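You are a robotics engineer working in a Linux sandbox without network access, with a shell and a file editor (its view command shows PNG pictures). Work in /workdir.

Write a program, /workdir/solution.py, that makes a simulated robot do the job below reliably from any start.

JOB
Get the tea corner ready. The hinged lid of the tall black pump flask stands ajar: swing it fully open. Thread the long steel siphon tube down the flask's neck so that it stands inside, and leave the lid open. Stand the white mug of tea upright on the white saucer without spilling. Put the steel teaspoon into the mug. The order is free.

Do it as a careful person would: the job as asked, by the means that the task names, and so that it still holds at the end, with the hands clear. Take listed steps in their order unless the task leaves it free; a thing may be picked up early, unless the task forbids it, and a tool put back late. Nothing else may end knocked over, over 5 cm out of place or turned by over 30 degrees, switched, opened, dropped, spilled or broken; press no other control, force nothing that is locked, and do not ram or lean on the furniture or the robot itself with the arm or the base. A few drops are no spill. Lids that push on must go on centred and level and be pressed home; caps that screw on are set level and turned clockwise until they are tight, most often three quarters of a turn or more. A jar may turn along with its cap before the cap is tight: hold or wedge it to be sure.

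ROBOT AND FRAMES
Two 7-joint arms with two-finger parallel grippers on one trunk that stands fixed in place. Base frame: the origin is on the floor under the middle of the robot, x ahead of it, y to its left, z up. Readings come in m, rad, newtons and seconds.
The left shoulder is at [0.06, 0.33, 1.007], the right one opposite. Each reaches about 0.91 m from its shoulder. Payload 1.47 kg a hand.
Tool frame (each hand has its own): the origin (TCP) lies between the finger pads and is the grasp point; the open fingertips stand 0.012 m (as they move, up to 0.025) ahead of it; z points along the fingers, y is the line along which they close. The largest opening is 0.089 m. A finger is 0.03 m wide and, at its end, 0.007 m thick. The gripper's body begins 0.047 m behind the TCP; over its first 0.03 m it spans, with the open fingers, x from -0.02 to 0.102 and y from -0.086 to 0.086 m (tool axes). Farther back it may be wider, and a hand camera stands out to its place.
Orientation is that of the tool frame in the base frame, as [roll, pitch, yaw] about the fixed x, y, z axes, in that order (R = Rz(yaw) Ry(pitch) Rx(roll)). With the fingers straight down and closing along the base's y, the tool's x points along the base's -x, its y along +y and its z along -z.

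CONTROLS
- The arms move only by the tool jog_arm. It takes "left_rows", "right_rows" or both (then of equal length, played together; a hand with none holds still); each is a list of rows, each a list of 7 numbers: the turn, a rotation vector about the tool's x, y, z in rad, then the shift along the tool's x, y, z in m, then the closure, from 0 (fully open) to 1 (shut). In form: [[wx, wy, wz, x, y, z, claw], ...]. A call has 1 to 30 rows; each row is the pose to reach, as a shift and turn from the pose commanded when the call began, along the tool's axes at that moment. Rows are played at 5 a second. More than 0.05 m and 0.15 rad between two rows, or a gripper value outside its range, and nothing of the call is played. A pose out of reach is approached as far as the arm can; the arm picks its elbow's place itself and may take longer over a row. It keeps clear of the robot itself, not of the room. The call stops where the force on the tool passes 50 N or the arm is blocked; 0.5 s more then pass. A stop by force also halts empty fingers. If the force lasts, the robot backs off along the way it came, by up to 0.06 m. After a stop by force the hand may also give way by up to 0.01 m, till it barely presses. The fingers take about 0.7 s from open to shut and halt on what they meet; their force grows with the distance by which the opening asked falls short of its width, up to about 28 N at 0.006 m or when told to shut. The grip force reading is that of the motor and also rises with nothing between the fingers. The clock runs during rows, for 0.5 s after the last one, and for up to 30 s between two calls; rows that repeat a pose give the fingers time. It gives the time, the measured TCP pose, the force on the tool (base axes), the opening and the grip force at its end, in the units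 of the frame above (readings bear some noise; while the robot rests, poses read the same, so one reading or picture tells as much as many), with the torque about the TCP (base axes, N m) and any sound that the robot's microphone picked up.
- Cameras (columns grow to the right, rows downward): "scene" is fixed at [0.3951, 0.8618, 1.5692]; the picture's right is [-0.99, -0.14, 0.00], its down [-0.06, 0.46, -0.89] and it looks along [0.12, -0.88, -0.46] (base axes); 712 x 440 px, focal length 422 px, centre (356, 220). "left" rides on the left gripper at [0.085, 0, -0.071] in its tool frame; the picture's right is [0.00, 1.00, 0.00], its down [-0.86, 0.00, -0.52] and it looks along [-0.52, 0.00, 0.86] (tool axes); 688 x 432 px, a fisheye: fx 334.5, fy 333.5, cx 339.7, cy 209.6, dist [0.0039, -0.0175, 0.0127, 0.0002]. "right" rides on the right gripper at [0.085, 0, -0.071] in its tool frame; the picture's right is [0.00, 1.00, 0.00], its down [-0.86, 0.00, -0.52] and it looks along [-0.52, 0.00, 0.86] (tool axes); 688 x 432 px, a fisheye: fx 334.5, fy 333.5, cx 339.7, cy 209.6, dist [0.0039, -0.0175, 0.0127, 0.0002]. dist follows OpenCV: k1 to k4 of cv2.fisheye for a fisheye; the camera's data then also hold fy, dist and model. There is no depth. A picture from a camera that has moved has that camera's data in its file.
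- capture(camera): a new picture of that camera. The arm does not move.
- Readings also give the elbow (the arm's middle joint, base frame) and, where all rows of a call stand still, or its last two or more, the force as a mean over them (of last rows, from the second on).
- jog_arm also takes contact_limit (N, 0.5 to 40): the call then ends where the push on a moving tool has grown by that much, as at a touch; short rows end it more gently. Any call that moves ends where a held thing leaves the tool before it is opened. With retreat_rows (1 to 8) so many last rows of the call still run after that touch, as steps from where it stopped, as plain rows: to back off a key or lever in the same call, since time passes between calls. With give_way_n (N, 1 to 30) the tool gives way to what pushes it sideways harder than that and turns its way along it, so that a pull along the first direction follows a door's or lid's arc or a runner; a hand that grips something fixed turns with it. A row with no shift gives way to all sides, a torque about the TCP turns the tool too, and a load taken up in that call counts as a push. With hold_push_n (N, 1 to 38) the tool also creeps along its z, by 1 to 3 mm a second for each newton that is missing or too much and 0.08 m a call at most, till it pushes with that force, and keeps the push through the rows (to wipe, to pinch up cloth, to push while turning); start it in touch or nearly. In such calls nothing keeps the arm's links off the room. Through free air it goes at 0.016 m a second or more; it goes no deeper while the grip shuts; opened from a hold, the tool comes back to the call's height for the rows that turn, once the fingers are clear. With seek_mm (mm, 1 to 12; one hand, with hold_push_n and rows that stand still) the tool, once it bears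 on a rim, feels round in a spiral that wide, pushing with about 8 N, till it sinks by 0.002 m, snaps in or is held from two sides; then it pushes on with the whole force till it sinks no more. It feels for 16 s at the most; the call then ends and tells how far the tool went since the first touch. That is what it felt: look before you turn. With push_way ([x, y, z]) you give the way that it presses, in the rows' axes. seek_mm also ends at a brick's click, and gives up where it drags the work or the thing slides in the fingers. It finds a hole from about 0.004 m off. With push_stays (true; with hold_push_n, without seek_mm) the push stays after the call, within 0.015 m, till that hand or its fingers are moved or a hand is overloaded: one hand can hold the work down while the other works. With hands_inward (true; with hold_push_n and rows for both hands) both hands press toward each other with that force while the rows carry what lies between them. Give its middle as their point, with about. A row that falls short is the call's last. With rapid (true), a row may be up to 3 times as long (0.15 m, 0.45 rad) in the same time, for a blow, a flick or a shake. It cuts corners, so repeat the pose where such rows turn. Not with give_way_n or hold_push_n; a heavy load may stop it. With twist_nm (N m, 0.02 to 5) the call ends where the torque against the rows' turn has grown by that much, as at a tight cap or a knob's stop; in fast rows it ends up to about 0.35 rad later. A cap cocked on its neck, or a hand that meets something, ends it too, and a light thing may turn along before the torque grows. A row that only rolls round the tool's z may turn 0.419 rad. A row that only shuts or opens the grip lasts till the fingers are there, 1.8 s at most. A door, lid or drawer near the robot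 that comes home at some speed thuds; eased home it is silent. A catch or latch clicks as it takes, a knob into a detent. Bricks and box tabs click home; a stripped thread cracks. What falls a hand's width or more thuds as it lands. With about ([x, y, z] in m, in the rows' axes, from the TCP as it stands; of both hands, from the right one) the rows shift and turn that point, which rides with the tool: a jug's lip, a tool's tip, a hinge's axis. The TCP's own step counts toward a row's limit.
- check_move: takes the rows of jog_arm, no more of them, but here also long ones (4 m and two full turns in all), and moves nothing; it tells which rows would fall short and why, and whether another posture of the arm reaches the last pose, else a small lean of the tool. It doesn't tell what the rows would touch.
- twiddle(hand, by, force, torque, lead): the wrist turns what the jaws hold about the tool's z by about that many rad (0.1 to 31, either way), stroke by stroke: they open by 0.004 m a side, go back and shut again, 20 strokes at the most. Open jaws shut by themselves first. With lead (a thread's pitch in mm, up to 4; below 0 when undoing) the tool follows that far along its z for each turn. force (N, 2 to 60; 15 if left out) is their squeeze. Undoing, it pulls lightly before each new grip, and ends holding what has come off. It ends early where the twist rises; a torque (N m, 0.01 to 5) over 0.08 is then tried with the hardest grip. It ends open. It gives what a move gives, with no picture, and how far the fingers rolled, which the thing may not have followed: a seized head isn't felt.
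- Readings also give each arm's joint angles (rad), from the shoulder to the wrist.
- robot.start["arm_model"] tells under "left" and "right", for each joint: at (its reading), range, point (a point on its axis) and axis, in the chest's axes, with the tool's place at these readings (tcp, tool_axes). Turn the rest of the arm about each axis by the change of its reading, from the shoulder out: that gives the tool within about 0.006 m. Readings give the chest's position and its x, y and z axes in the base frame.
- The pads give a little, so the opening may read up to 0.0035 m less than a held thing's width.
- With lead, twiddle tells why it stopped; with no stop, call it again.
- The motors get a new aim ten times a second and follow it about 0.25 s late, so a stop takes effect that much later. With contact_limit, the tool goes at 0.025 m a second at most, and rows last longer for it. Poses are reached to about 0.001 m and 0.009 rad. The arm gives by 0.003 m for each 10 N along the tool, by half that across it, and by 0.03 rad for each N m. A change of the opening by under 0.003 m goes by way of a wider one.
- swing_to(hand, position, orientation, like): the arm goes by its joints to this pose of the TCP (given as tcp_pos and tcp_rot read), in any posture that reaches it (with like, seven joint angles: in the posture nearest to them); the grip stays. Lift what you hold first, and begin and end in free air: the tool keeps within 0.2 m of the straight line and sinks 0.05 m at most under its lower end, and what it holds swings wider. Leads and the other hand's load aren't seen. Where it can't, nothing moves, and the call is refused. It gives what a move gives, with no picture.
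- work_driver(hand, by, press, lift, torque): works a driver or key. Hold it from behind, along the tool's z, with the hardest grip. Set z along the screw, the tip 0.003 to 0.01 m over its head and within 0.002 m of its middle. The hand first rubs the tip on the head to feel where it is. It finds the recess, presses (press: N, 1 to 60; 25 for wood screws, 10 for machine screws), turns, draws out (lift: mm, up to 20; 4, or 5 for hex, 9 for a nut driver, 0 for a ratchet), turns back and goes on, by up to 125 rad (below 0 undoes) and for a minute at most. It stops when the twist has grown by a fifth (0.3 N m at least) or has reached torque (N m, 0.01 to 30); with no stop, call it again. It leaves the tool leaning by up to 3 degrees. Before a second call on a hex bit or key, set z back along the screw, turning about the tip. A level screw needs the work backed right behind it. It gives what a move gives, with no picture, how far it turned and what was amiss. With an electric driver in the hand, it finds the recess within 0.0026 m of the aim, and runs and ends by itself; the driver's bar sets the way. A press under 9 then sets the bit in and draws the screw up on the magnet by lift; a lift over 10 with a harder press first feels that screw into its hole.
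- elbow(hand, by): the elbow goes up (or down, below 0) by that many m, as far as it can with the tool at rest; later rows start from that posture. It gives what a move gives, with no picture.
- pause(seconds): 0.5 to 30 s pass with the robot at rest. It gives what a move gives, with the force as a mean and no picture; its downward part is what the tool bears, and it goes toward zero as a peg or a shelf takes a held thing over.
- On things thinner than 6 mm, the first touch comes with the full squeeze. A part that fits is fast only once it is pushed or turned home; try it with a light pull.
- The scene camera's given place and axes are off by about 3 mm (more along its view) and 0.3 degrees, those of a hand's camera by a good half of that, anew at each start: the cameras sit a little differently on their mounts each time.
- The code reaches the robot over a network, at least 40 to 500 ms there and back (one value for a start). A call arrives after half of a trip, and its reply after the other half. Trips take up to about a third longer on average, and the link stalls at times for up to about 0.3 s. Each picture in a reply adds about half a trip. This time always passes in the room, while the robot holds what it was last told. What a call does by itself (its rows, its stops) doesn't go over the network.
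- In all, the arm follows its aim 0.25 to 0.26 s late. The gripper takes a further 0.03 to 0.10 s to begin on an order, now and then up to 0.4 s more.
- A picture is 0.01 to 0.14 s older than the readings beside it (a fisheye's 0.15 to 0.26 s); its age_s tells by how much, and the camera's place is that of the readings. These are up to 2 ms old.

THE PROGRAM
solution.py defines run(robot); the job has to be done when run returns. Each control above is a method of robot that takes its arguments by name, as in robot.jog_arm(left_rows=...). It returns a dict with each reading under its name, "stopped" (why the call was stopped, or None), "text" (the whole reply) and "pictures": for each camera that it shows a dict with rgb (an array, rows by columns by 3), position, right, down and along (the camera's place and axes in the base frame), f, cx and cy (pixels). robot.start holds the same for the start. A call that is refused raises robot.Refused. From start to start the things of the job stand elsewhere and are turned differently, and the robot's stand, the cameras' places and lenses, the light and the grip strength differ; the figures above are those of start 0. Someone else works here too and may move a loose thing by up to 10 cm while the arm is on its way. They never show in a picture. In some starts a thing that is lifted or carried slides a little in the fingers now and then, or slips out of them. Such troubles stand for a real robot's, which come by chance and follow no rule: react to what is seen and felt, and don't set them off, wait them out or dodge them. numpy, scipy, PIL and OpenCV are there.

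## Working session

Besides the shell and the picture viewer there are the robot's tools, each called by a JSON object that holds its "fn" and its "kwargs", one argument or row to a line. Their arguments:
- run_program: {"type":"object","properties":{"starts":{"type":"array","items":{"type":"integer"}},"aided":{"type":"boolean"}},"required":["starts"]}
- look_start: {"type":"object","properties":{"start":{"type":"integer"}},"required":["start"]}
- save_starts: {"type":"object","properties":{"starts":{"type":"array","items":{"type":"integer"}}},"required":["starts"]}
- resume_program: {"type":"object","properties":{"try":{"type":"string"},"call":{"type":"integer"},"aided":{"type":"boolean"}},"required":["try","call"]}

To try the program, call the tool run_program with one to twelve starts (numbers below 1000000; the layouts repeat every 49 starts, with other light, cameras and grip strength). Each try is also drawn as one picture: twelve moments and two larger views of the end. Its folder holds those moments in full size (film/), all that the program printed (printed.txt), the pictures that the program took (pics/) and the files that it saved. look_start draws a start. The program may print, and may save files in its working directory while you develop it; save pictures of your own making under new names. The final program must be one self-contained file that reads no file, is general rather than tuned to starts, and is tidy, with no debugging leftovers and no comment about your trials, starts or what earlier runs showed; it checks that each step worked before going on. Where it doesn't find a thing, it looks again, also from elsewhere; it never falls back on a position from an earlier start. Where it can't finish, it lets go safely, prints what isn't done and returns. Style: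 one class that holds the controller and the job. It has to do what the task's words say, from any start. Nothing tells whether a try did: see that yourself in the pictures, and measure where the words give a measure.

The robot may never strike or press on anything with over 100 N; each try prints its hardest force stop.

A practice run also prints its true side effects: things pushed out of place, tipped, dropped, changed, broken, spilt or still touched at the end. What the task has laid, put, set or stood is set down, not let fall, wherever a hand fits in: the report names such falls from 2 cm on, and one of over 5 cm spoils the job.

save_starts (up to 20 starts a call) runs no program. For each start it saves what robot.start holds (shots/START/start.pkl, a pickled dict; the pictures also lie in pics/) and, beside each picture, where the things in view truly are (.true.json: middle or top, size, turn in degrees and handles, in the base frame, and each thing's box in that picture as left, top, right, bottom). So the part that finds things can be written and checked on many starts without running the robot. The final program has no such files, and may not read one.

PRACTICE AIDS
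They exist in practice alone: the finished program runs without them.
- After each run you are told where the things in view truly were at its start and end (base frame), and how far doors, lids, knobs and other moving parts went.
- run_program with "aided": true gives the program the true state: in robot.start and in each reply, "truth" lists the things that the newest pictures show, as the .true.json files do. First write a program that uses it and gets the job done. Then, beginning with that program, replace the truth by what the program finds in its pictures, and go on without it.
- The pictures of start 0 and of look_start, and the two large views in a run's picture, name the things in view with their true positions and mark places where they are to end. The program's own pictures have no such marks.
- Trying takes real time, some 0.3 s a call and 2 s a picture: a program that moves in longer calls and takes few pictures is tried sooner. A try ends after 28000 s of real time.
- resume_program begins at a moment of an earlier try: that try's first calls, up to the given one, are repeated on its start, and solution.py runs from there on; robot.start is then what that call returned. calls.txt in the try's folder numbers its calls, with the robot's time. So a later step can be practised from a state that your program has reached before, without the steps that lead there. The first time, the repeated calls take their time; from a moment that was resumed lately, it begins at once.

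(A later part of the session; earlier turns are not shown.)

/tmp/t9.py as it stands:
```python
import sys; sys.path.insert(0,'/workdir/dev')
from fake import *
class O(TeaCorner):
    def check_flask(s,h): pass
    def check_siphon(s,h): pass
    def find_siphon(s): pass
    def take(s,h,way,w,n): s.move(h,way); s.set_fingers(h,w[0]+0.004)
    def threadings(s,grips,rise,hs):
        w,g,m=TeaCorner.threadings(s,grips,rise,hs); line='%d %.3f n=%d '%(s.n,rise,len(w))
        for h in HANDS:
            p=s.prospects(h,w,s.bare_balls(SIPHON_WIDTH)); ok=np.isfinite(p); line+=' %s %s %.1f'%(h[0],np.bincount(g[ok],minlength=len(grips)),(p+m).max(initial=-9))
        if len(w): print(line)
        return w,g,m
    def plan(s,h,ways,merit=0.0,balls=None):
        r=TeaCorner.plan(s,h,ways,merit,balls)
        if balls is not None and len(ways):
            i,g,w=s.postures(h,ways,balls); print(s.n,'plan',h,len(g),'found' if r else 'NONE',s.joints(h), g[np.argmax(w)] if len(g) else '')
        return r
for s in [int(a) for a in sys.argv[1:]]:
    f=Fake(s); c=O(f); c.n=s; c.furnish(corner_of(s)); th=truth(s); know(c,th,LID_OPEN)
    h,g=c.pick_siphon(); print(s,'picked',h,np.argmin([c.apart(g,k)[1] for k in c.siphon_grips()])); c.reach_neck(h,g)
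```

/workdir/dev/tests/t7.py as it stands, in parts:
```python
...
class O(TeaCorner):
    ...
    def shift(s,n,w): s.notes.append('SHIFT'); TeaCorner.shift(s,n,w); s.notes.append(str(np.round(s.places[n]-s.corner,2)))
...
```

{"fn": "run_program", "kwargs": {
  "starts": [1046,1047,1048,1049,1050,1051,1052,1053,1054,1055]
}}

```text
start 1046: the program ran to its end; ended at 523 s after 171 calls; force stops 0; side effects: none; picture: runs/033_start1046/film.png
truly, at the start (base frame, m): far flask lid middle [0.665, -0.281, 1.243], turned to 34.3 degrees (shut 0.0, open 95.0); flask siphon middle [0.418, -0.147, 0.915], turned 148.0 degrees; flask top [0.657, -0.28, 0.949], turned -96.0 degrees; mug middle [0.616, 0.19, 0.945], turned -94.0 degrees; saucer middle [0.431, 0.159, 0.911], turned -94.0 degrees; teaspoon middle [0.545, -0.079, 0.907], turned 3.0 degrees; pump flask middle [0.644, -0.279, 1.046], turned -96.0 degrees; far flask pump middle [0.692, -0.284, 1.251], slid to -0.0 (shut 0.0, open 0.022)
truly, at the end (base frame, m): far flask lid middle [0.751, -0.29, 1.263], turned to 95.0 degrees (shut 0.0, open 95.0); flask siphon middle [0.663, -0.28, 1.074], turned -158.0 degrees; flask top [0.657, -0.28, 0.949], turned -96.0 degrees; mug middle [0.429, 0.146, 0.952], turned -93.0 degrees; saucer middle [0.431, 0.159, 0.911], turned -94.0 degrees; teaspoon middle [0.424, 0.142, 0.977], turned 74.0 degrees
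truly, parts that move: far flask lid turns from 0 (shut) to 95 (open) degrees: 34.3 at the start, 34.3 to 95 on the way, 95 at the end; far flask pump slides from 0 (shut) to 22 (open) mm: -0 at the start, -0 to -0 on the way, -0 at the end; soap bottle flip cap turns from 0 (shut) to 160 (open) degrees: 152 at the start, 152 to 152 on the way, 152 at the end; tap spout turns from 0 (shut) to 115 (open) degrees: 0 at the start, 0 to 0 on the way, 0 at the end; far window handle turns from 0 (shut) to 90 (open) degrees: 0 at the start, 0 to 0 on the way, 0 at the end; tap lever turns from 0 (shut) to 45 (open) degrees: -0 at the start, -0 to -0 on the way, -0 at the end
Trouble: the siphon has been moved.
Trouble: the spoon slipped out of the fingers.
The tea corner is ready.

start 1047: the program ran to its end; ended at 339 s after 131 calls; force stops 0; side effects: none; picture: runs/033_start1047/film.png
truly, at the start (base frame, m): far flask lid middle [0.602, -0.169, 1.243], turned to 34.3 degrees (shut 0.0, open 95.0); flask siphon middle [0.418, -0.097, 0.915], turned 148.0 degrees; mug middle [0.6, 0.209, 0.945], turned 90.0 degrees; saucer middle [0.407, 0.204, 0.911], turned -81.0 degrees; teaspoon middle [0.533, 0.092, 0.907], turned 89.0 degrees; pump flask middle [0.609, -0.148, 1.046], turned 162.0 degrees; bottle cap middle [0.676, 0.064, 1.187], turned -140.0 degrees
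truly, at the end (base frame, m): far flask lid middle [0.575, -0.251, 1.263], turned to 95.0 degrees (shut 0.0, open 95.0); flask siphon middle [0.608, -0.162, 1.074], turned 127.0 degrees; mug middle [0.41, 0.218, 0.952], turned 90.0 degrees; saucer middle [0.407, 0.204, 0.911], turned -81.0 degrees; teaspoon middle [0.393, 0.184, 0.976], turned 46.0 degrees; pump flask middle [0.609, -0.149, 1.046], turned 162.0 degrees
truly, parts that move: far flask lid turns from 0 (shut) to 95 (open) degrees: 34.3 at the start, 34.3 to 95 on the way, 95 at the end; soap bottle flip cap turns from 0 (shut) to 160 (open) degrees: 152 at the start, 152 to 152 on the way, 152 at the end; tap spout turns from 0 (shut) to 115 (open) degrees: 0 at the start, 0 to 0 on the way, 0 at the end; far flask pump slides from 0 (shut) to 22 (open) mm: -0 at the start, -0 to -0 on the way, -0 at the end; far window handle turns from 0 (shut) to 90 (open) degrees: 0 at the start, 0 to 0 on the way, 0 at the end; tap lever turns from 0 (shut) to 45 (open) degrees: -0 at the start, -0 to -0 on the way, -0 at the end
The tea corner is ready.

start 1048: the program ran to its end; ended at 385 s after 145 calls; force stops 0; side effects: none; picture: runs/033_start1048/film.png
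truly, at the start (base frame, m): far flask lid middle [0.792, -0.219, 1.243], turned to 34.3 degrees (shut 0.0, open 95.0); flask siphon middle [0.518, -0.147, 0.915], turned 148.0 degrees; mug middle [0.711, 0.187, 0.945], turned 44.0 degrees; saucer middle [0.533, 0.155, 0.911], turned -168.0 degrees; teaspoon middle [0.59, 0.02, 0.907], turned 0.0 degrees
truly, at the end (base frame, m): far flask lid middle [0.753, -0.142, 1.263], turned to 95.0 degrees (shut 0.0, open 95.0); flask siphon middle [0.795, -0.223, 1.074], turned -118.0 degrees; mug middle [0.55, 0.172, 0.952], turned 44.0 degrees; saucer middle [0.533, 0.155, 0.911], turned -168.0 degrees; teaspoon middle [0.544, 0.141, 0.976], turned 143.0 degrees
truly, parts that move: far flask lid turns from 0 (shut) to 95 (open) degrees: 34.3 at the start, 34.3 to 95 on the way, 95 at the end; soap bottle flip cap turns from 0 (shut) to 160 (open) degrees: 152 at the start, 152 to 152 on the way, 152 at the end; far flask pump slides from 0 (shut) to 22 (open) mm: -0 at the start, -0 to -0 on the way, -0 at the end; tap spout turns from 0 (shut) to 115 (open) degrees: 0 at the start, 0 to 0 on the way, 0 at the end; far window handle turns from 0 (shut) to 90 (open) degrees: 0 at the start, 0 to 0 on the way, 0 at the end; tap lever turns from 0 (shut) to 45 (open) degrees: -0 at the start, -0 to -0 on the way, -0 at the end
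The tea corner is ready.

start 1049: the program ran to its end; ended at 420 s after 168 calls; force stops 0; side effects: none; picture: runs/033_start1049/film.png
truly, at the start (base frame, m): far flask lid middle [0.631, -0.182, 1.243], turned to 34.3 degrees (shut 0.0, open 95.0); flask siphon middle [0.368, -0.097, 0.915], turned 148.0 degrees; mug middle [0.57, 0.247, 0.945], turned -88.0 degrees; saucer middle [0.396, 0.188, 0.911], turned 3.0 degrees; teaspoon middle [0.422, 0.07, 0.907], turned 2.0 degrees; pump flask middle [0.623, -0.201, 1.046], turned -23.0 degrees; far flask pump middle [0.642, -0.157, 1.251], slid to -0.0 (shut 0.0, open 0.022); bottle cap middle [0.626, 0.064, 1.187], turned -140.0 degrees; soap bottle flip cap middle [0.705, 0.204, 1.106], turned to 152.0 degrees (shut 0.0, open 160.0); bottle cap middle [0.703, 0.138, 1.187], turned -132.0 degrees; tap spout middle [0.701, 0.546, 1.162], turned to 0.0 degrees (shut 0.0, open 115.0); water bottle middle [0.626, 0.064, 1.045], turned -140.0 degrees
truly, at the end (base frame, m): far flask lid middle [0.665, -0.102, 1.263], turned to 95.0 degrees (shut 0.0, open 95.0); flask siphon middle [0.622, -0.19, 1.074], turned -124.0 degrees; mug middle [0.393, 0.175, 0.952], turned -88.0 degrees; saucer middle [0.396, 0.188, 0.911], turned 3.0 degrees; teaspoon middle [0.392, 0.174, 0.975], turned 95.0 degrees
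truly, parts that move: far flask lid turns from 0 (shut) to 95 (open) degrees: 34.3 at the start, 34.3 to 95 on the way, 95 at the end; far flask pump slides from 0 (shut) to 22 (open) mm: -0 at the start, -0 to -0 on the way, -0 at the end; soap bottle flip cap turns from 0 (shut) to 160 (open) degrees: 152 at the start, 152 to 152 on the way, 152 at the end; tap spout turns from 0 (shut) to 115 (open) degrees: 0 at the start, 0 to 0 on the way, 0 at the end; tap lever turns from 0 (shut) to 45 (open) degrees: -0 at the start, -0 to -0 on the way, -0 at the end; far window handle turns from 0 (shut) to 90 (open) degrees: 0 at the start, 0 to 0 on the way, 0 at the end
Trouble: the spoon slipped out of the fingers.
The tea corner is ready.

start 1050: the program ran to its end; ended at 721 s after 248 calls; force stops 0; side effects: none; picture: runs/033_start1050/film.png
truly, at the start (base frame, m): far flask lid middle [0.679, -0.268, 1.243], turned to 34.3 degrees (shut 0.0, open 95.0); flask siphon middle [0.418, -0.147, 0.915], turned 148.0 degrees; mug middle [0.589, 0.181, 0.945], turned -25.0 degrees; saucer middle [0.414, 0.119, 0.911], turned 90.0 degrees; teaspoon middle [0.512, 0.005, 0.907], turned 1.0 degrees; far flask pump middle [0.652, -0.265, 1.251], slid to -0.0 (shut 0.0, open 0.022); pump flask middle [0.7, -0.27, 1.046], turned 84.0 degrees
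truly, at the end (base frame, m): far flask lid middle [0.592, -0.257, 1.263], turned to 95.0 degrees (shut 0.0, open 95.0); flask siphon middle [0.68, -0.271, 1.074], turned -14.0 degrees; flask top [0.686, -0.268, 0.949], turned 83.0 degrees; mug middle [0.432, 0.113, 0.952], turned -24.0 degrees; saucer middle [0.414, 0.119, 0.911], turned 90.0 degrees; teaspoon middle [0.416, 0.037, 0.908], turned 1.0 degrees
truly, parts that move: far flask lid turns from 0 (shut) to 95 (open) degrees: 34.3 at the start, 33.6 to 95 on the way, 95 at the end; far flask pump slides from 0 (shut) to 22 (open) mm: -0 at the start, -0 to -0 on the way, -0 at the end; soap bottle flip cap turns from 0 (shut) to 160 (open) degrees: 152 at the start, 152 to 152 on the way, 152 at the end; tap spout turns from 0 (shut) to 115 (open) degrees: 0 at the start, 0 to 0 on the way, 0 at the end; tap lever turns from 0 (shut) to 45 (open) degrees: -0 at the start, -0 to -0 on the way, -0 at the end; far window handle turns from 0 (shut) to 90 (open) degrees: 0 at the start, 0 to 0 on the way, 0 at the end
Trouble: the spoon has been moved.
Trouble: the spoon slipped out of the fingers.
Trouble: the spoon slipped out of the fingers.
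Trouble: no safe way found to shift the spoon.
Trouble: no safe way found to shift the spoon.
Trouble: no safe way found to shift the spoon.
Trouble: no safe way found to shift the spoon.
Trouble: no safe way found to shift the spoon.
Trouble: no safe way found to shift the spoon.
Not done: the spoon is not seen in the mug.

start 1051: the program ran to its end; ended at 396 s after 137 calls; force stops 0; side effects: none; picture: runs/033_start1051/film.png
truly, at the start (base frame, m): far flask lid middle [0.621, -0.3, 1.243], turned to 34.3 degrees (shut 0.0, open 95.0); flask siphon middle [0.418, -0.147, 0.915], turned 148.0 degrees; flask top [0.613, -0.298, 0.949], turned -107.0 degrees; mug middle [0.658, 0.214, 0.946], turned -178.0 degrees; saucer middle [0.424, 0.106, 0.911], turned -10.0 degrees; teaspoon middle [0.344, -0.136, 0.907], turned 112.0 degrees; pump flask middle [0.6, -0.294, 1.046], turned -107.0 degrees; far flask pump middle [0.647, -0.308, 1.251], slid to -0.0 (shut 0.0, open 0.022)
truly, at the end (base frame, m): far flask lid middle [0.704, -0.325, 1.263], turned to 95.0 degrees (shut 0.0, open 95.0); flask siphon middle [0.611, -0.304, 1.074], turned 164.0 degrees; mug middle [0.411, 0.094, 0.952], turned -133.0 degrees; saucer middle [0.424, 0.106, 0.911], turned -10.0 degrees; teaspoon middle [0.414, 0.086, 0.977], turned 65.0 degrees
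truly, parts that move: far flask lid turns from 0 (shut) to 95 (open) degrees: 34.3 at the start, 34.3 to 95 on the way, 95 at the end; far flask pump slides from 0 (shut) to 22 (open) mm: -0 at the start, -0 to -0 on the way, -0 at the end; soap bottle flip cap turns from 0 (shut) to 160 (open) degrees: 152 at the start, 152 to 152 on the way, 152 at the end; tap spout turns from 0 (shut) to 115 (open) degrees: 0 at the start, 0 to 0 on the way, 0 at the end; tap lever turns from 0 (shut) to 45 (open) degrees: -0 at the start, -0 to -0 on the way, -0 at the end; far window handle turns from 0 (shut) to 90 (open) degrees: 0 at the start, 0 to 0 on the way, 0 at the end
The tea corner is ready.

start 1052: the program ran to its end; ended at 381 s after 150 calls; force stops 0; side effects: none; picture: runs/033_start1052/film.png
truly, at the start (base frame, m): far flask lid middle [0.626, -0.194, 1.243], turned to 34.3 degrees (shut 0.0, open 95.0); flask siphon middle [0.418, -0.147, 0.915], turned 148.0 degrees; mug middle [0.564, 0.183, 0.945], turned -101.0 degrees; saucer middle [0.4, 0.164, 0.911], turned 84.0 degrees; teaspoon middle [0.468, 0.005, 0.907], turned -3.0 degrees; far flask pump middle [0.6, -0.199, 1.251], slid to -0.0 (shut 0.0, open 0.022); pump flask middle [0.647, -0.191, 1.046], turned 100.0 degrees
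truly, at the end (base frame, m): far flask lid middle [0.541, -0.21, 1.263], turned to 95.0 degrees (shut 0.0, open 95.0); flask siphon middle [0.637, -0.198, 1.074], turned 110.0 degrees; mug middle [0.396, 0.149, 0.952], turned -102.0 degrees; saucer middle [0.4, 0.164, 0.911], turned 84.0 degrees; teaspoon middle [0.401, 0.147, 0.977], turned 74.0 degrees; far flask pump middle [0.521, -0.214, 1.243], slid to -0.0 (shut 0.0, open 0.022)
truly, parts that move: far flask lid turns from 0 (shut) to 95 (open) degrees: 34.3 at the start, 34.3 to 95 on the way, 95 at the end; far flask pump slides from 0 (shut) to 22 (open) mm: -0 at the start, -0 to -0 on the way, -0 at the end; soap bottle flip cap turns from 0 (shut) to 160 (open) degrees: 152 at the start, 152 to 152 on the way, 152 at the end; tap spout turns from 0 (shut) to 115 (open) degrees: 0 at the start, 0 to 0 on the way, 0 at the end; tap lever turns from 0 (shut) to 45 (open) degrees: -0 at the start, -0 to -0 on the way, -0 at the end; far window handle turns from 0 (shut) to 90 (open) degrees: 0 at the start, 0 to 0 on the way, 0 at the end
Trouble: the spoon has been moved.
The tea corner is ready.

start 1053: the program ran to its end; ended at 408 s after 150 calls; force stops 0; side effects: none; picture: runs/033_start1053/film.png
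truly, at the start (base frame, m): far flask lid middle [0.745, -0.155, 1.243], turned to 34.3 degrees (shut 0.0, open 95.0); flask siphon middle [0.468, -0.097, 0.915], turned 148.0 degrees; mug middle [0.639, 0.218, 0.945], turned -122.0 degrees; saucer middle [0.429, 0.218, 0.911], turned -169.0 degrees; teaspoon middle [0.407, 0.072, 0.907], turned -20.0 degrees
truly, at the end (base frame, m): far flask lid middle [0.765, -0.071, 1.263], turned to 95.0 degrees (shut 0.0, open 95.0); flask siphon middle [0.745, -0.162, 1.074], turned -111.0 degrees; mug middle [0.42, 0.202, 0.952], turned -123.0 degrees; saucer middle [0.429, 0.218, 0.911], turned -169.0 degrees; teaspoon middle [0.459, 0.214, 0.981], turned -177.0 degrees
truly, parts that move: far flask lid turns from 0 (shut) to 95 (open) degrees: 34.3 at the start, 34.3 to 95 on the way, 95 at the end; soap bottle flip cap turns from 0 (shut) to 160 (open) degrees: 152 at the start, 152 to 152 on the way, 152 at the end; far flask pump slides from 0 (shut) to 22 (open) mm: -0 at the start, -0 to -0 on the way, -0 at the end; tap spout turns from 0 (shut) to 115 (open) degrees: 0 at the start, 0 to 0 on the way, 0 at the end; tap lever turns from 0 (shut) to 45 (open) degrees: -0 at the start, -0 to -0 on the way, -0 at the end; far window handle turns from 0 (shut) to 90 (open) degrees: 0 at the start, 0 to 0 on the way, 0 at the end
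Trouble: the spoon has been moved.
The tea corner is ready.

start 1054: the program ran to its end; ended at 378 s after 131 calls; force stops 0; side effects: none; picture: runs/033_start1054/film.png
truly, at the start (base frame, m): far flask lid middle [0.544, -0.155, 1.243], turned to 34.3 degrees (shut 0.0, open 95.0); flask siphon middle [0.418, -0.097, 0.915], turned 148.0 degrees; mug middle [0.583, 0.225, 0.945], turned -99.0 degrees; saucer middle [0.43, 0.19, 0.911], turned -90.0 degrees; teaspoon middle [0.383, 0.073, 0.907], turned 176.0 degrees; pump flask middle [0.544, -0.134, 1.046], turned 178.0 degrees; bottle cap middle [0.676, 0.064, 1.187], turned -140.0 degrees
truly, at the end (base frame, m): far flask lid middle [0.541, -0.242, 1.263], turned to 95.0 degrees (shut 0.0, open 95.0); flask siphon middle [0.543, -0.148, 1.074], turned 121.0 degrees; mug middle [0.427, 0.17, 0.952], turned -99.0 degrees; saucer middle [0.43, 0.19, 0.911], turned -90.0 degrees; teaspoon middle [0.447, 0.168, 0.978], turned 120.0 degrees; pump flask middle [0.545, -0.134, 1.046], turned 178.0 degrees
truly, parts that move: far flask lid turns from 0 (shut) to 95 (open) degrees: 34.3 at the start, 34.3 to 95 on the way, 95 at the end; soap bottle flip cap turns from 0 (shut) to 160 (open) degrees: 152 at the start, 152 to 152 on the way, 152 at the end; tap spout turns from 0 (shut) to 115 (open) degrees: 0 at the start, 0 to 0 on the way, 0 at the end; far window handle turns from 0 (shut) to 90 (open) degrees: 0 at the start, 0 to 0 on the way, 0 at the end; tap lever turns from 0 (shut) to 45 (open) degrees: -0 at the start, -0 to -0 on the way, -0 at the end; far flask pump slides from 0 (shut) to 22 (open) mm: -0 at the start, -0 to -0 on the way, -0 at the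 end
The tea corner is ready.

start 1055: the program ran to its end; ended at 377 s after 136 calls; force stops 0; side effects: none; picture: runs/033_start1055/film.png
truly, at the start (base frame, m): far flask lid middle [0.68, -0.309, 1.243], turned to 34.3 degrees (shut 0.0, open 95.0); flask siphon middle [0.368, -0.197, 0.915], turned 148.0 degrees; flask top [0.675, -0.302, 0.949], turned -145.0 degrees; mug middle [0.569, 0.112, 0.945], turned -112.0 degrees; saucer middle [0.399, 0.11, 0.911], turned -85.0 degrees; teaspoon middle [0.44, -0.03, 0.907], turned 0.0 degrees; pump flask middle [0.667, -0.291, 1.046], turned -145.0 degrees; water bottle middle [0.626, -0.036, 1.045], turned -140.0 degrees; bottle cap middle [0.626, -0.036, 1.187], turned -140.0 degrees; tap spout middle [0.701, 0.446, 1.162], turned to 0.0 degrees (shut 0.0, open 115.0); water bottle middle [0.773, -0.067, 1.045], turned -65.0 degrees; bottle cap middle [0.773, -0.067, 1.187], turned -65.0 degrees
truly, at the end (base frame, m): far flask lid middle [0.729, -0.38, 1.263], turned to 95.0 degrees (shut 0.0, open 95.0); flask siphon middle [0.669, -0.304, 1.074], turned 136.0 degrees; mug middle [0.39, 0.093, 0.952], turned -112.0 degrees; saucer middle [0.399, 0.11, 0.911], turned -85.0 degrees
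truly, parts that move: far flask lid turns from 0 (shut) to 95 (open) degrees: 34.3 at the start, 34.3 to 95 on the way, 95 at the end; tap spout turns from 0 (shut) to 115 (open) degrees: 0 at the start, 0 to 0 on the way, 0 at the end; soap bottle flip cap turns from 0 (shut) to 160 (open) degrees: 152 at the start, 152 to 152 on the way, 152 at the end; tap lever turns from 0 (shut) to 45 (open) degrees: -0 at the start, -0 to -0 on the way, -0 at the end; far window handle turns from 0 (shut) to 90 (open) degrees: 0 at the start, 0 to 0 on the way, 0 at the end
The tea corner is ready.
```

View /workdir/runs/033_start1050/film.png

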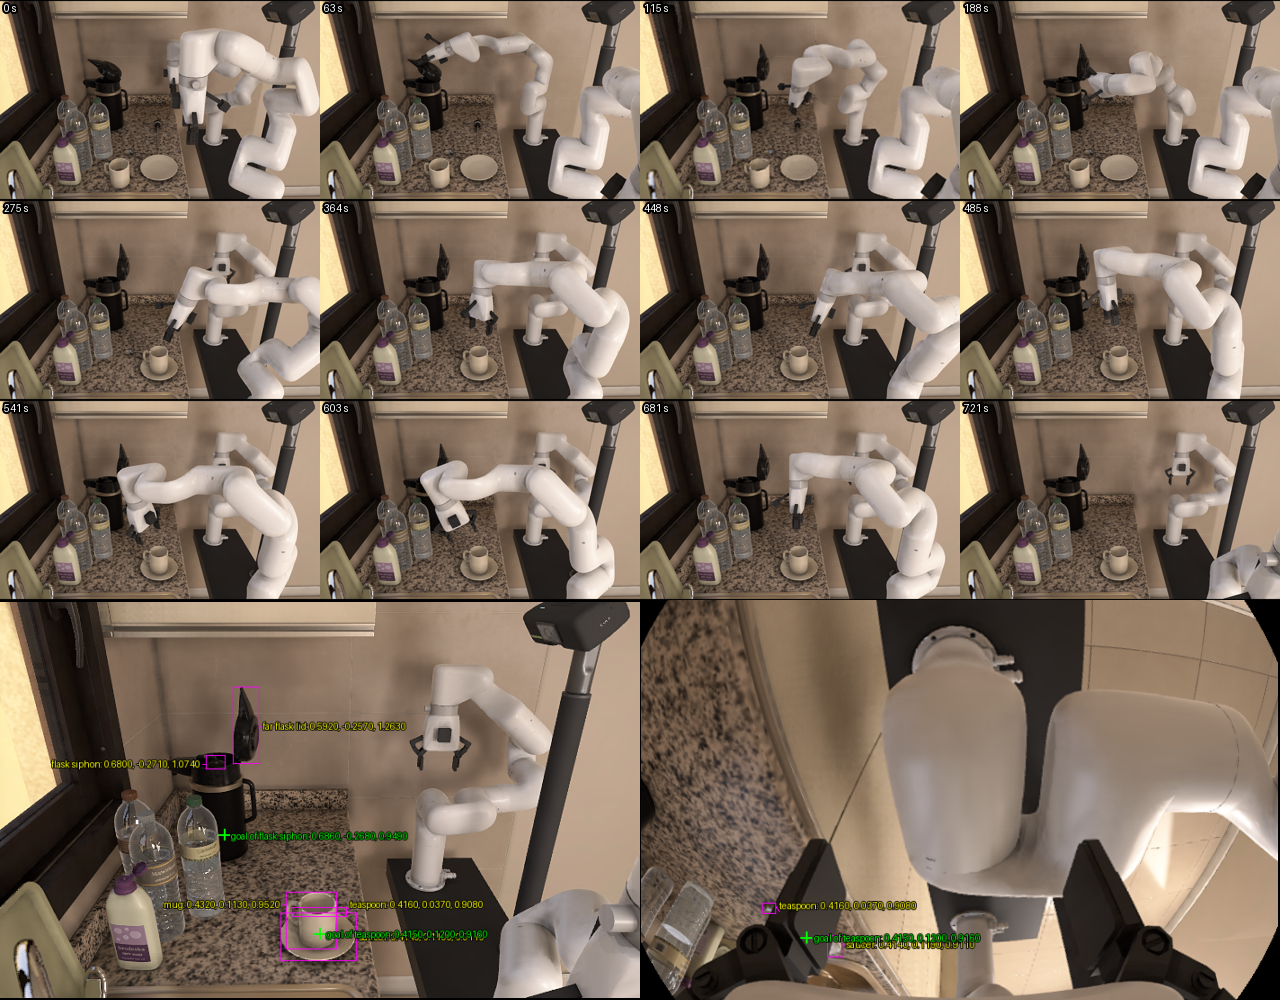

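```bash
cd /workdir && cat dev/endpics.py && dev/py dev/endpics.py 5,4,3,2 start1050 start1053 start1055; ls runs/033_start1050/pics | tail -30
```

```text
"contact sheet of the last hand-camera pictures of unaided tries: dev/py dev/endpics.py k run..."
import sys,glob,cv2,numpy as np
k=[int(x) for x in sys.argv[1].split(',')]; rows=[]
for run in sys.argv[2:]:
    d=glob.glob('/workdir/runs/*'+run)[-1]
    ps=sorted(p for p in glob.glob(d+'/pics/*.png') if 'scene' not in p)
    ims=[cv2.putText(cv2.imread(ps[-i])[20:300,190:500].copy(),run+' '+ps[-i].split('/')[-1],(3,14),0,0.45,(0,255,255),1) for i in k]
    rows.append(np.hstack(ims))
cv2.imwrite('/workdir/view/m.png',np.vstack(rows))
248_left.json
248_left.png
249_scene.json
249_scene.png
251_left.json
251_left.png
253_left.json
253_left.png
254_scene.json
254_scene.png
256_left.json
256_left.png
257_scene.json
257_scene.png
259_left.json
259_left.png
260_scene.json
260_scene.png
262_left.json
262_left.png
263_scene.json
263_scene.png
265_left.json
265_left.png
267_left.json
267_left.png
268_scene.json
268_scene.png
270_left.json
270_left.png
```

View /workdir/view/m.png

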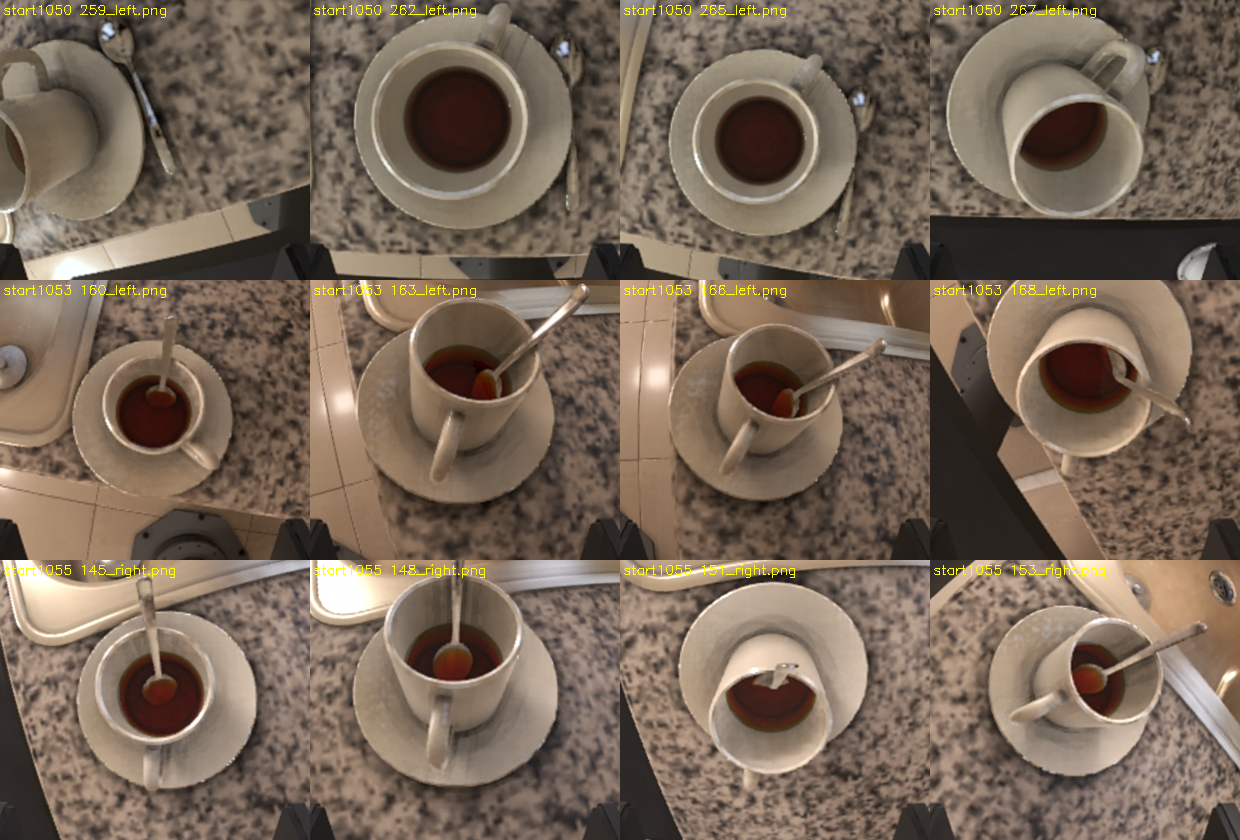

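```bash
cd /workdir && cat dev/parts/3a_take.py && cat dev/calls.py && ls dev dev/tests
```

```text
    # ---------------------------------------------------------------- taking and letting go

    def backing(self, poses, *distances):
        """Ways that lie these distances behind the tool poses."""
        return np.stack([poses @ self.pose(-distance * Z) for distance in distances], -3)

    def take(self, hand, name, way, widths):
        """Feels along the way with an eye on the thing and shuts the fingers; backs out unless they hold such a width."""
        opening, planned, passed = WIDEST * (1 - self.claw[hand]), self.frames[name], []
        try:
            for pose in way[1:]:
                passed.insert(0, self.aim[hand])
                self.check(name, hand)
                if self.ease(hand, [self.follow_shift(name, planned, pose)], 4, step=0.004) > 0.007:
                    raise Trouble(f"something is in the way to the {name}")
            self.set_fingers(hand, 0.0)
            if not widths[0] < self.opening(hand) < widths[1]:
                raise Trouble(f"the fingers missed the {name}")
            self.trail = [self.aim[hand]]
        except Trouble:
            self.set_fingers(hand, opening)
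            self.jog(hand, passed, step=0.015)
            raise

    def hold(self, hand, name, frame):
        """Notes that a thing with this pose now rides in the hand, midway between the fingers."""
        inside = np.linalg.inv(self.aim[hand]) @ frame
        inside[1, 3] = 0
        self.held, self.grip, self.width = name, np.linalg.inv(inside), self.opening(hand)
        self.load[hand] = np.c_[self.carry(inside, BALLS[name][:, :3]), BALLS[name][:, 3]]
        self.solids.pop(name, None)
        self.lifted.add(name)

    def release(self, hand):
        """Notes that the held thing now rests under the hand; gives its name."""
        name, frame = self.held, self.aim[hand] @ np.linalg.inv(self.grip)
        ahead = frame[:, 2 if name == "siphon" else 0]
        self.note(name, np.array([frame[0, 3], frame[1, 3], np.arctan2(ahead[1], ahead[0])]))
        self.held, self.load[hand] = None, np.zeros((0, 4))
        return name

    def let_go(self, hand, opening, way):
        """Opens the fingers and backs off as in the way's last step, a little higher if the hand catches."""
        self.set_fingers(hand, opening)
        self.scenes = []
        if self.held:
            self.release(hand)
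        away = self.aim[hand] @ np.linalg.inv(way[-2]) @ way[-1]
        if self.ease(hand, [away], 3) > 0.01:
            self.ease(hand, self.shifted([self.aim[hand], away], 0.012 * Z), 3)

    def put_back(self, hand):
        """Carries the held thing back the way it came and sets it down."""
        floor = self.trail[0][2, 3]
        self.jog(hand, [self.aim[hand]] + [pose for pose in self.trail[::-1] if pose[2, 3] > floor + 0.015])
        self.ease(hand, [self.shifted(self.aim[hand], (floor - 0.003 - self.aim[hand][2, 3]) * Z)], 3, step=0.003)
        self.let_go(hand, self.opening(hand) + 0.016, self.backing(self.aim[hand], 0.0, 0.06))
"calls.py rundir t0 t1"
import pickle,sys,numpy as np
d=pickle.load(open(f'/workdir/runs/{sys.argv[1]}/data.pkl','rb')); t0,t1=map(float,sys.argv[2:4])
for n,kw,r in d['log']:
    if t0<=r['time_s']<=t1:
        h='left' if 'left_rows' in kw else 'right'
        print('%.1f'%r['time_s'],h[0],len(kw[h+'_rows']),kw.get('contact_limit',''),r[h+'_tcp_pos'],r[h+'_ft_force'],r[h+'_opening'],(r['stopped'] or '')[11:60],[l for l in r['text'].split('\n') if 'sound' in l or 'hear' in l] or '')
dev:
__pycache__
aid.py
build.py
calls.py
collect.py
ctl.py
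div.py
ds.py
ed.py
endpics.py
evalv.py
exp_mug.py
exp_seat.py
fake.py
fitf.py
fitw.py
geo.py
grips.py
kin.py
lg
lg.py
logged.py
mont.py
old
oracle.py
ov.py
parts
py
show.py
slips.py
sol.py
sparse.py
stub.py
summ.py
tests
vt.py
w_mug.npy
w_siphon.npy
w_spoon.npy

dev/tests:
par.sh
t2.py
t3.py
t4.py
t5.py
t6.py
t7.py
t8.py
t9.py
```

```bash
cd /workdir
for f in dev/tests/t7.py dev/tests/t8.py dev/tests/t9.py dev/fake.py dev/tests/par.sh; do echo "== $f"; cat $f; done; sed -n 1,400p runs/033_start1050/calls.txt | awk 'NR>=120 && NR<=190' | cut -c1-150
```

```text
== dev/tests/t7.py
"spoon: id<49 as laid out; 49..97 moved <=10cm; 98.. dropped anywhere near the saucer / carry zone. prints exposure near the edge"
import sys; sys.path.insert(0,'/workdir/dev')
from fake import *
class O(TeaCorner):
    def confirm(s,h): pass
    def check(s,n,h): pass
    def find(s,n,k=1): pass
    def watch(s): pass
    def ease(s,h,poses,limit,step=.005): s.move(h,poses); return 0.002
    def take(s,h,n,way,w): s.move(h,way); s.claw[h]=1-(w[0]+0.008)/WIDEST; s.jog(h,[s.aim[h]]); s.trail=[s.aim[h]]; s.notes.append(h[0])
    def shift(s,n,w): s.notes.append('SHIFT'); TeaCorner.shift(s,n,w); s.notes.append(str(np.round(s.places[n]-s.corner,2)))
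    def let_go(s,h,o,way):
        P=np.array(s.trail)@np.linalg.inv(s.grip); c=P[:,:3,3]-s.corner; out=np.linalg.norm(P[:,:2,3]-s.places['mug'][:2],axis=1)>0.04
        risk=1/(1+np.exp((c[:,0]-0.02-0.3*(c[:,2]-.9))/0.015))
        s.notes.append('along %.0f short %.0f rows %d risk %.1f'%(1000*s.carry(s.grip,s.fingertip(.01)*Z)[0],1000*(s.carry(P[-1],[.07,0,.008])[2]-.915),len(P),(risk*out).sum())); TeaCorner.let_go(s,h,o,way)
for s in [int(a) for a in sys.argv[1:]] or range(49):
    f=Fake(s%49); c=O(f); c.notes=[]; furnish(c,s%49); th=truth(s%49); know(c,th,LID_OPEN); del c.solids['siphon']; rng=np.random.default_rng(s); line='%2d'%s
    c.note('mug',np.r_[c.places['saucer'][:2],c.places['mug'][2]]); p=c.places['spoon']; t0=time.time()
    while s>=49:
        a=rng.uniform(-3.14,3.14); row=p+np.r_[rng.uniform(.03,.1)*np.array([np.cos(a),np.sin(a)]),0]
        if s>=98: row=c.corner+np.r_[rng.uniform((.02,.3),(.36,.74)),a]
        g=c.hand_gap(c.standing('spoon',row[None]),SPOON_BALLS,c.scenery(['counter','spoon']))[0]
        if g>0 and (s<98 or g<0.025) and row[0]>c.corner[0]+.01: c.note('spoon',row); break
    line+=' '+str(np.round(c.places['spoon']-c.corner,2))
    try: c.place_spoon()
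    except Trouble as e: line+=' FAIL '+str(e)[-16:]
    print(line,*c.notes,'%.0fs'%(time.time()-t0),flush=True)
== dev/tests/t8.py
"replays the side look at the held siphon"
from aid import *
import glob,pickle,cv2
def cases():
    for f in sorted(glob.glob('/workdir/runs/0[1-9]*/log.txt')):
        if ' slid True' not in open(f).read() and ' slid False' not in open(f).read(): continue
        try: d=pickle.load(open(f.replace('log.txt','data.pkl'),'rb'))
        except Exception: continue
        for i,e in enumerate(d['data']):
            if 'siphon_has_slid' in e['tag']: yield f.split('/')[-2],i,d,e
def restore(d,e):
    r=type('R',(),{'start':d['start']})(); c=TeaCorner(r); c.now=e['now']
    c.load,c.solids,c.frames,c.places,c.corner,c.lid=e['load'],e['solids'],e['frames'],e['places'],e['corner'],e['lid']
    p=dict(e['pic']); p['rgb']=cv2.imdecode(p['png'],1); return c,c.read_picture(p)
if __name__=='__main__':
  out=[]
  for run,i,d,e in cases():
    c,view=restore(d,e); hand='left' if len(c.load['left']) else 'right'; L=c.load[hand]; tool=c.tool(hand)
    ax=c.unit(L[3,:3]-L[-1,:3]); o=L[3,:3]+0.04*ax
    inside=c.pose(o,np.c_[c.unit(np.cross(Y,ax)),np.cross(ax,c.unit(np.cross(Y,ax))),ax])
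    out.append((run,i,tool,inside,np.array(e['th']['flask siphon']['centre']),'flask siphon' in e['seen'],e,dict(start=d['start'])))
    print(run,i,hand,'true-believed',(1000*(np.array(e['th']['flask siphon']['centre'])-c.carry(tool@inside,-0.092*Z))@tool[:3,:3]).round(0))
  pickle.dump(out,open('/tmp/gauge.pkl','wb'))
== dev/tests/t9.py
"whole job with true places plus noise and real looks: counts planning failures"
import sys; sys.path.insert(0,'/workdir/dev')
from fake import *
import sol
class O(TeaCorner):
    def confirm(s,h): pass
    def check(s,n,h): pass
    def watch(s): pass
    def capture(s,c): return SimpleNamespace(position=s.carry(s.tool(c),CAMERA_AT))
    def from_above(s,v): return v
    def search_flask(s,v,f): return np.r_[lidframe(s.th),s.true_lid]+s.noise.normal(0,1,4)*(.0025,.0025,.02,.008),2
    def search(s,n,plans,known=None): return s.true[n]+s.noise.normal(0,1,3)*(.002,.002,.015),1
    def take(s,h,n,way,w): s.move(h,way); s.claw[h]=1-(w[0]+0.008)/WIDEST; s.jog(h,[s.aim[h]]); s.trail=[s.aim[h]]; s.notes.append(n[:3]+':'+h[0])
    def reach_lid(s):
        r=TeaCorner.reach_lid(s); s.true_lid=min(r[3],LID_OPEN); s.notes.append('lid:%s%.0f/%.0f'%(r[0][0],r[2]*1000,np.degrees(r[3]))); return r
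    def release(s,h):
        n=TeaCorner.release(s,h); s.true[n]=s.places[n]; return n
    def carry_mug(s,h,p): s.move(h,p); return True
    def ease(s,h,p,limit,step=0): s.move(h,p); return 0.005
    def neck_is_covered(s): return True
    def tea_hidden(s,v): return 0.1
    def run_up(s,*a): s.notes.append('RUN'); return TeaCorner.run_up(s,*a)
    def reach_neck(s,h):
        w=TeaCorner.reach_neck(s,h); s.notes.append('r%.0f'%(1000*list(RISES)[10-len(w)])); return w
for s in [int(a) for a in sys.argv[1:]] or range(49):
    f=Fake(s%49); c=O(f); c.rng=np.random.default_rng(s); c.noise=np.random.default_rng(s+1); c.notes=[]; furnish(c,s%49); c.th=th=truth(s%49); know(c,th); t0=time.time()
    c.true=dict(c.places); c.true_lid=c.lid; sol.print=lambda t: c.notes.append('['+t[9:].replace('no safe way found','NW')+']')
    for sp in SPOTS[:2]: c.look_over(sp)
    ok=[c.attempt(*x) for x in ((c.lid_is_open,c.swing_lid),(c.siphon_is_in,c.thread_siphon),(c.mug_is_placed,c.place_mug),(c.spoon_is_in,c.place_spoon),(c.mug_is_placed,c.place_mug),(c.lid_is_open,c.swing_lid))]
    print(s,s%49,'ok' if all(ok) else 'FAIL%s'%ok,*c.notes,'%.0fs'%(time.time()-t0),flush=True)
== dev/fake.py
"kinematic stand-in for the robot"
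from aid import *
from geo import load
class Fake:
    class Refused(Exception): pass
    def __init__(s,n):
        s.start=load(n); s.now=dict(s.start); s.m=TeaCorner(s); s.calls=0; s.rows=0; s.trail=[]
    def jog_arm(s,**kw):
        now=dict(s.now); now['stopped']=None; s.calls+=1
        for h in HANDS:
            rows=kw.get(h+'_rows')
            if rows is None: continue
            rows=np.array(rows); s.rows+=len(rows); s.m.now=s.now
            q=s.m.joints(h); T=s.m.tool_at(h,q[None])[0]
            T0=s.m.tool(h)
            way=np.array([T0@s.m.pose(r[3:6],Rotation.from_rotvec(r[:3]).as_matrix()) for r in rows])
            al,good=s.m.follow(h,q[None],way[None]); q=al[0,-1]; T=s.m.tool_at(h,q[None])[0]
            now[h+'_joint angles']=q.tolist(); now[h+'_tcp_pos']=T[:3,3].tolist(); now[h+'_tcp_rot']=Rotation.from_matrix(T[:3,:3]).as_euler('xyz').tolist()
            now[h+'_opening']=WIDEST*(1-rows[-1,6]); s.trail.append((h,al[0]))
        now['time_s']=s.now['time_s']+0.2*len(kw.get("left_rows") or kw.get("right_rows"))+0.8
        s.now=now; return now
== dev/tests/par.sh
export OMP_NUM_THREADS=1 OPENBLAS_NUM_THREADS=1
f=$1; shift
if [ $# -eq 0 ]; then set -- $(seq 0 48); fi
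a=();b=();k=0; for s in "$@"; do if [ $((k%2)) -eq 0 ]; then a+=($s); else b+=($s); fi; k=$((k+1)); done
python3 $f "${a[@]}" > /tmp/o1 2>&1 &
if [ ${#b[@]} -gt 0 ]; then python3 $f "${b[@]}" > /tmp/o2 2>&1; else : > /tmp/o2; fi
wait
cat /tmp/o1 /tmp/o2 | sort -n -s | cut -c1-200
120 345.4 s jog_arm
121 345.7 s capture
122 349.7 s jog_arm
123 351.5 s jog_arm
124 353.7 s jog_arm
125 355.5 s jog_arm
126 355.8 s capture
127 359.4 s jog_arm
128 361.1 s jog_arm
129 361.4 s capture
130 363.8 s capture
131 366.7 s jog_arm
132 367.0 s capture
133 376.3 s jog_arm
134 378.3 s jog_arm
135 378.6 s capture
136 383.5 s jog_arm
137 383.8 s capture
138 387.7 s jog_arm
139 389.2 s jog_arm
140 390.4 s jog_arm
141 390.7 s capture
142 398.2 s jog_arm
143 399.6 s jog_arm
144 399.9 s capture
145 404.3 s jog_arm
146 406.1 s jog_arm
147 406.4 s capture
148 409.0 s capture
149 412.1 s jog_arm
150 412.3 s capture
151 421.2 s jog_arm
152 421.5 s capture
153 430.9 s jog_arm
154 431.2 s capture
155 437.5 s jog_arm
156 437.8 s capture
157 447.6 s capture
158 451.1 s jog_arm
159 451.4 s capture
160 455.4 s jog_arm
161 455.6 s capture
162 456.1 s capture
163 459.4 s jog_arm
164 459.6 s capture
165 461.7 s capture
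166 464.2 s jog_arm
167 464.5 s capture
168 473.3 s capture
169 476.0 s jog_arm
170 476.3 s capture
171 480.4 s jog_arm
172 480.6 s capture
173 481.1 s capture
174 483.4 s jog_arm
175 483.7 s capture
176 485.4 s capture
177 487.9 s jog_arm
178 488.1 s capture
179 497.3 s jog_arm
180 497.5 s capture
181 509.2 s jog_arm
182 509.5 s capture
183 516.8 s jog_arm
184 517.1 s capture
185 526.1 s capture
186 529.1 s jog_arm
187 529.4 s capture
188 533.4 s jog_arm
189 533.7 s capture
190 534.1 s capture
```

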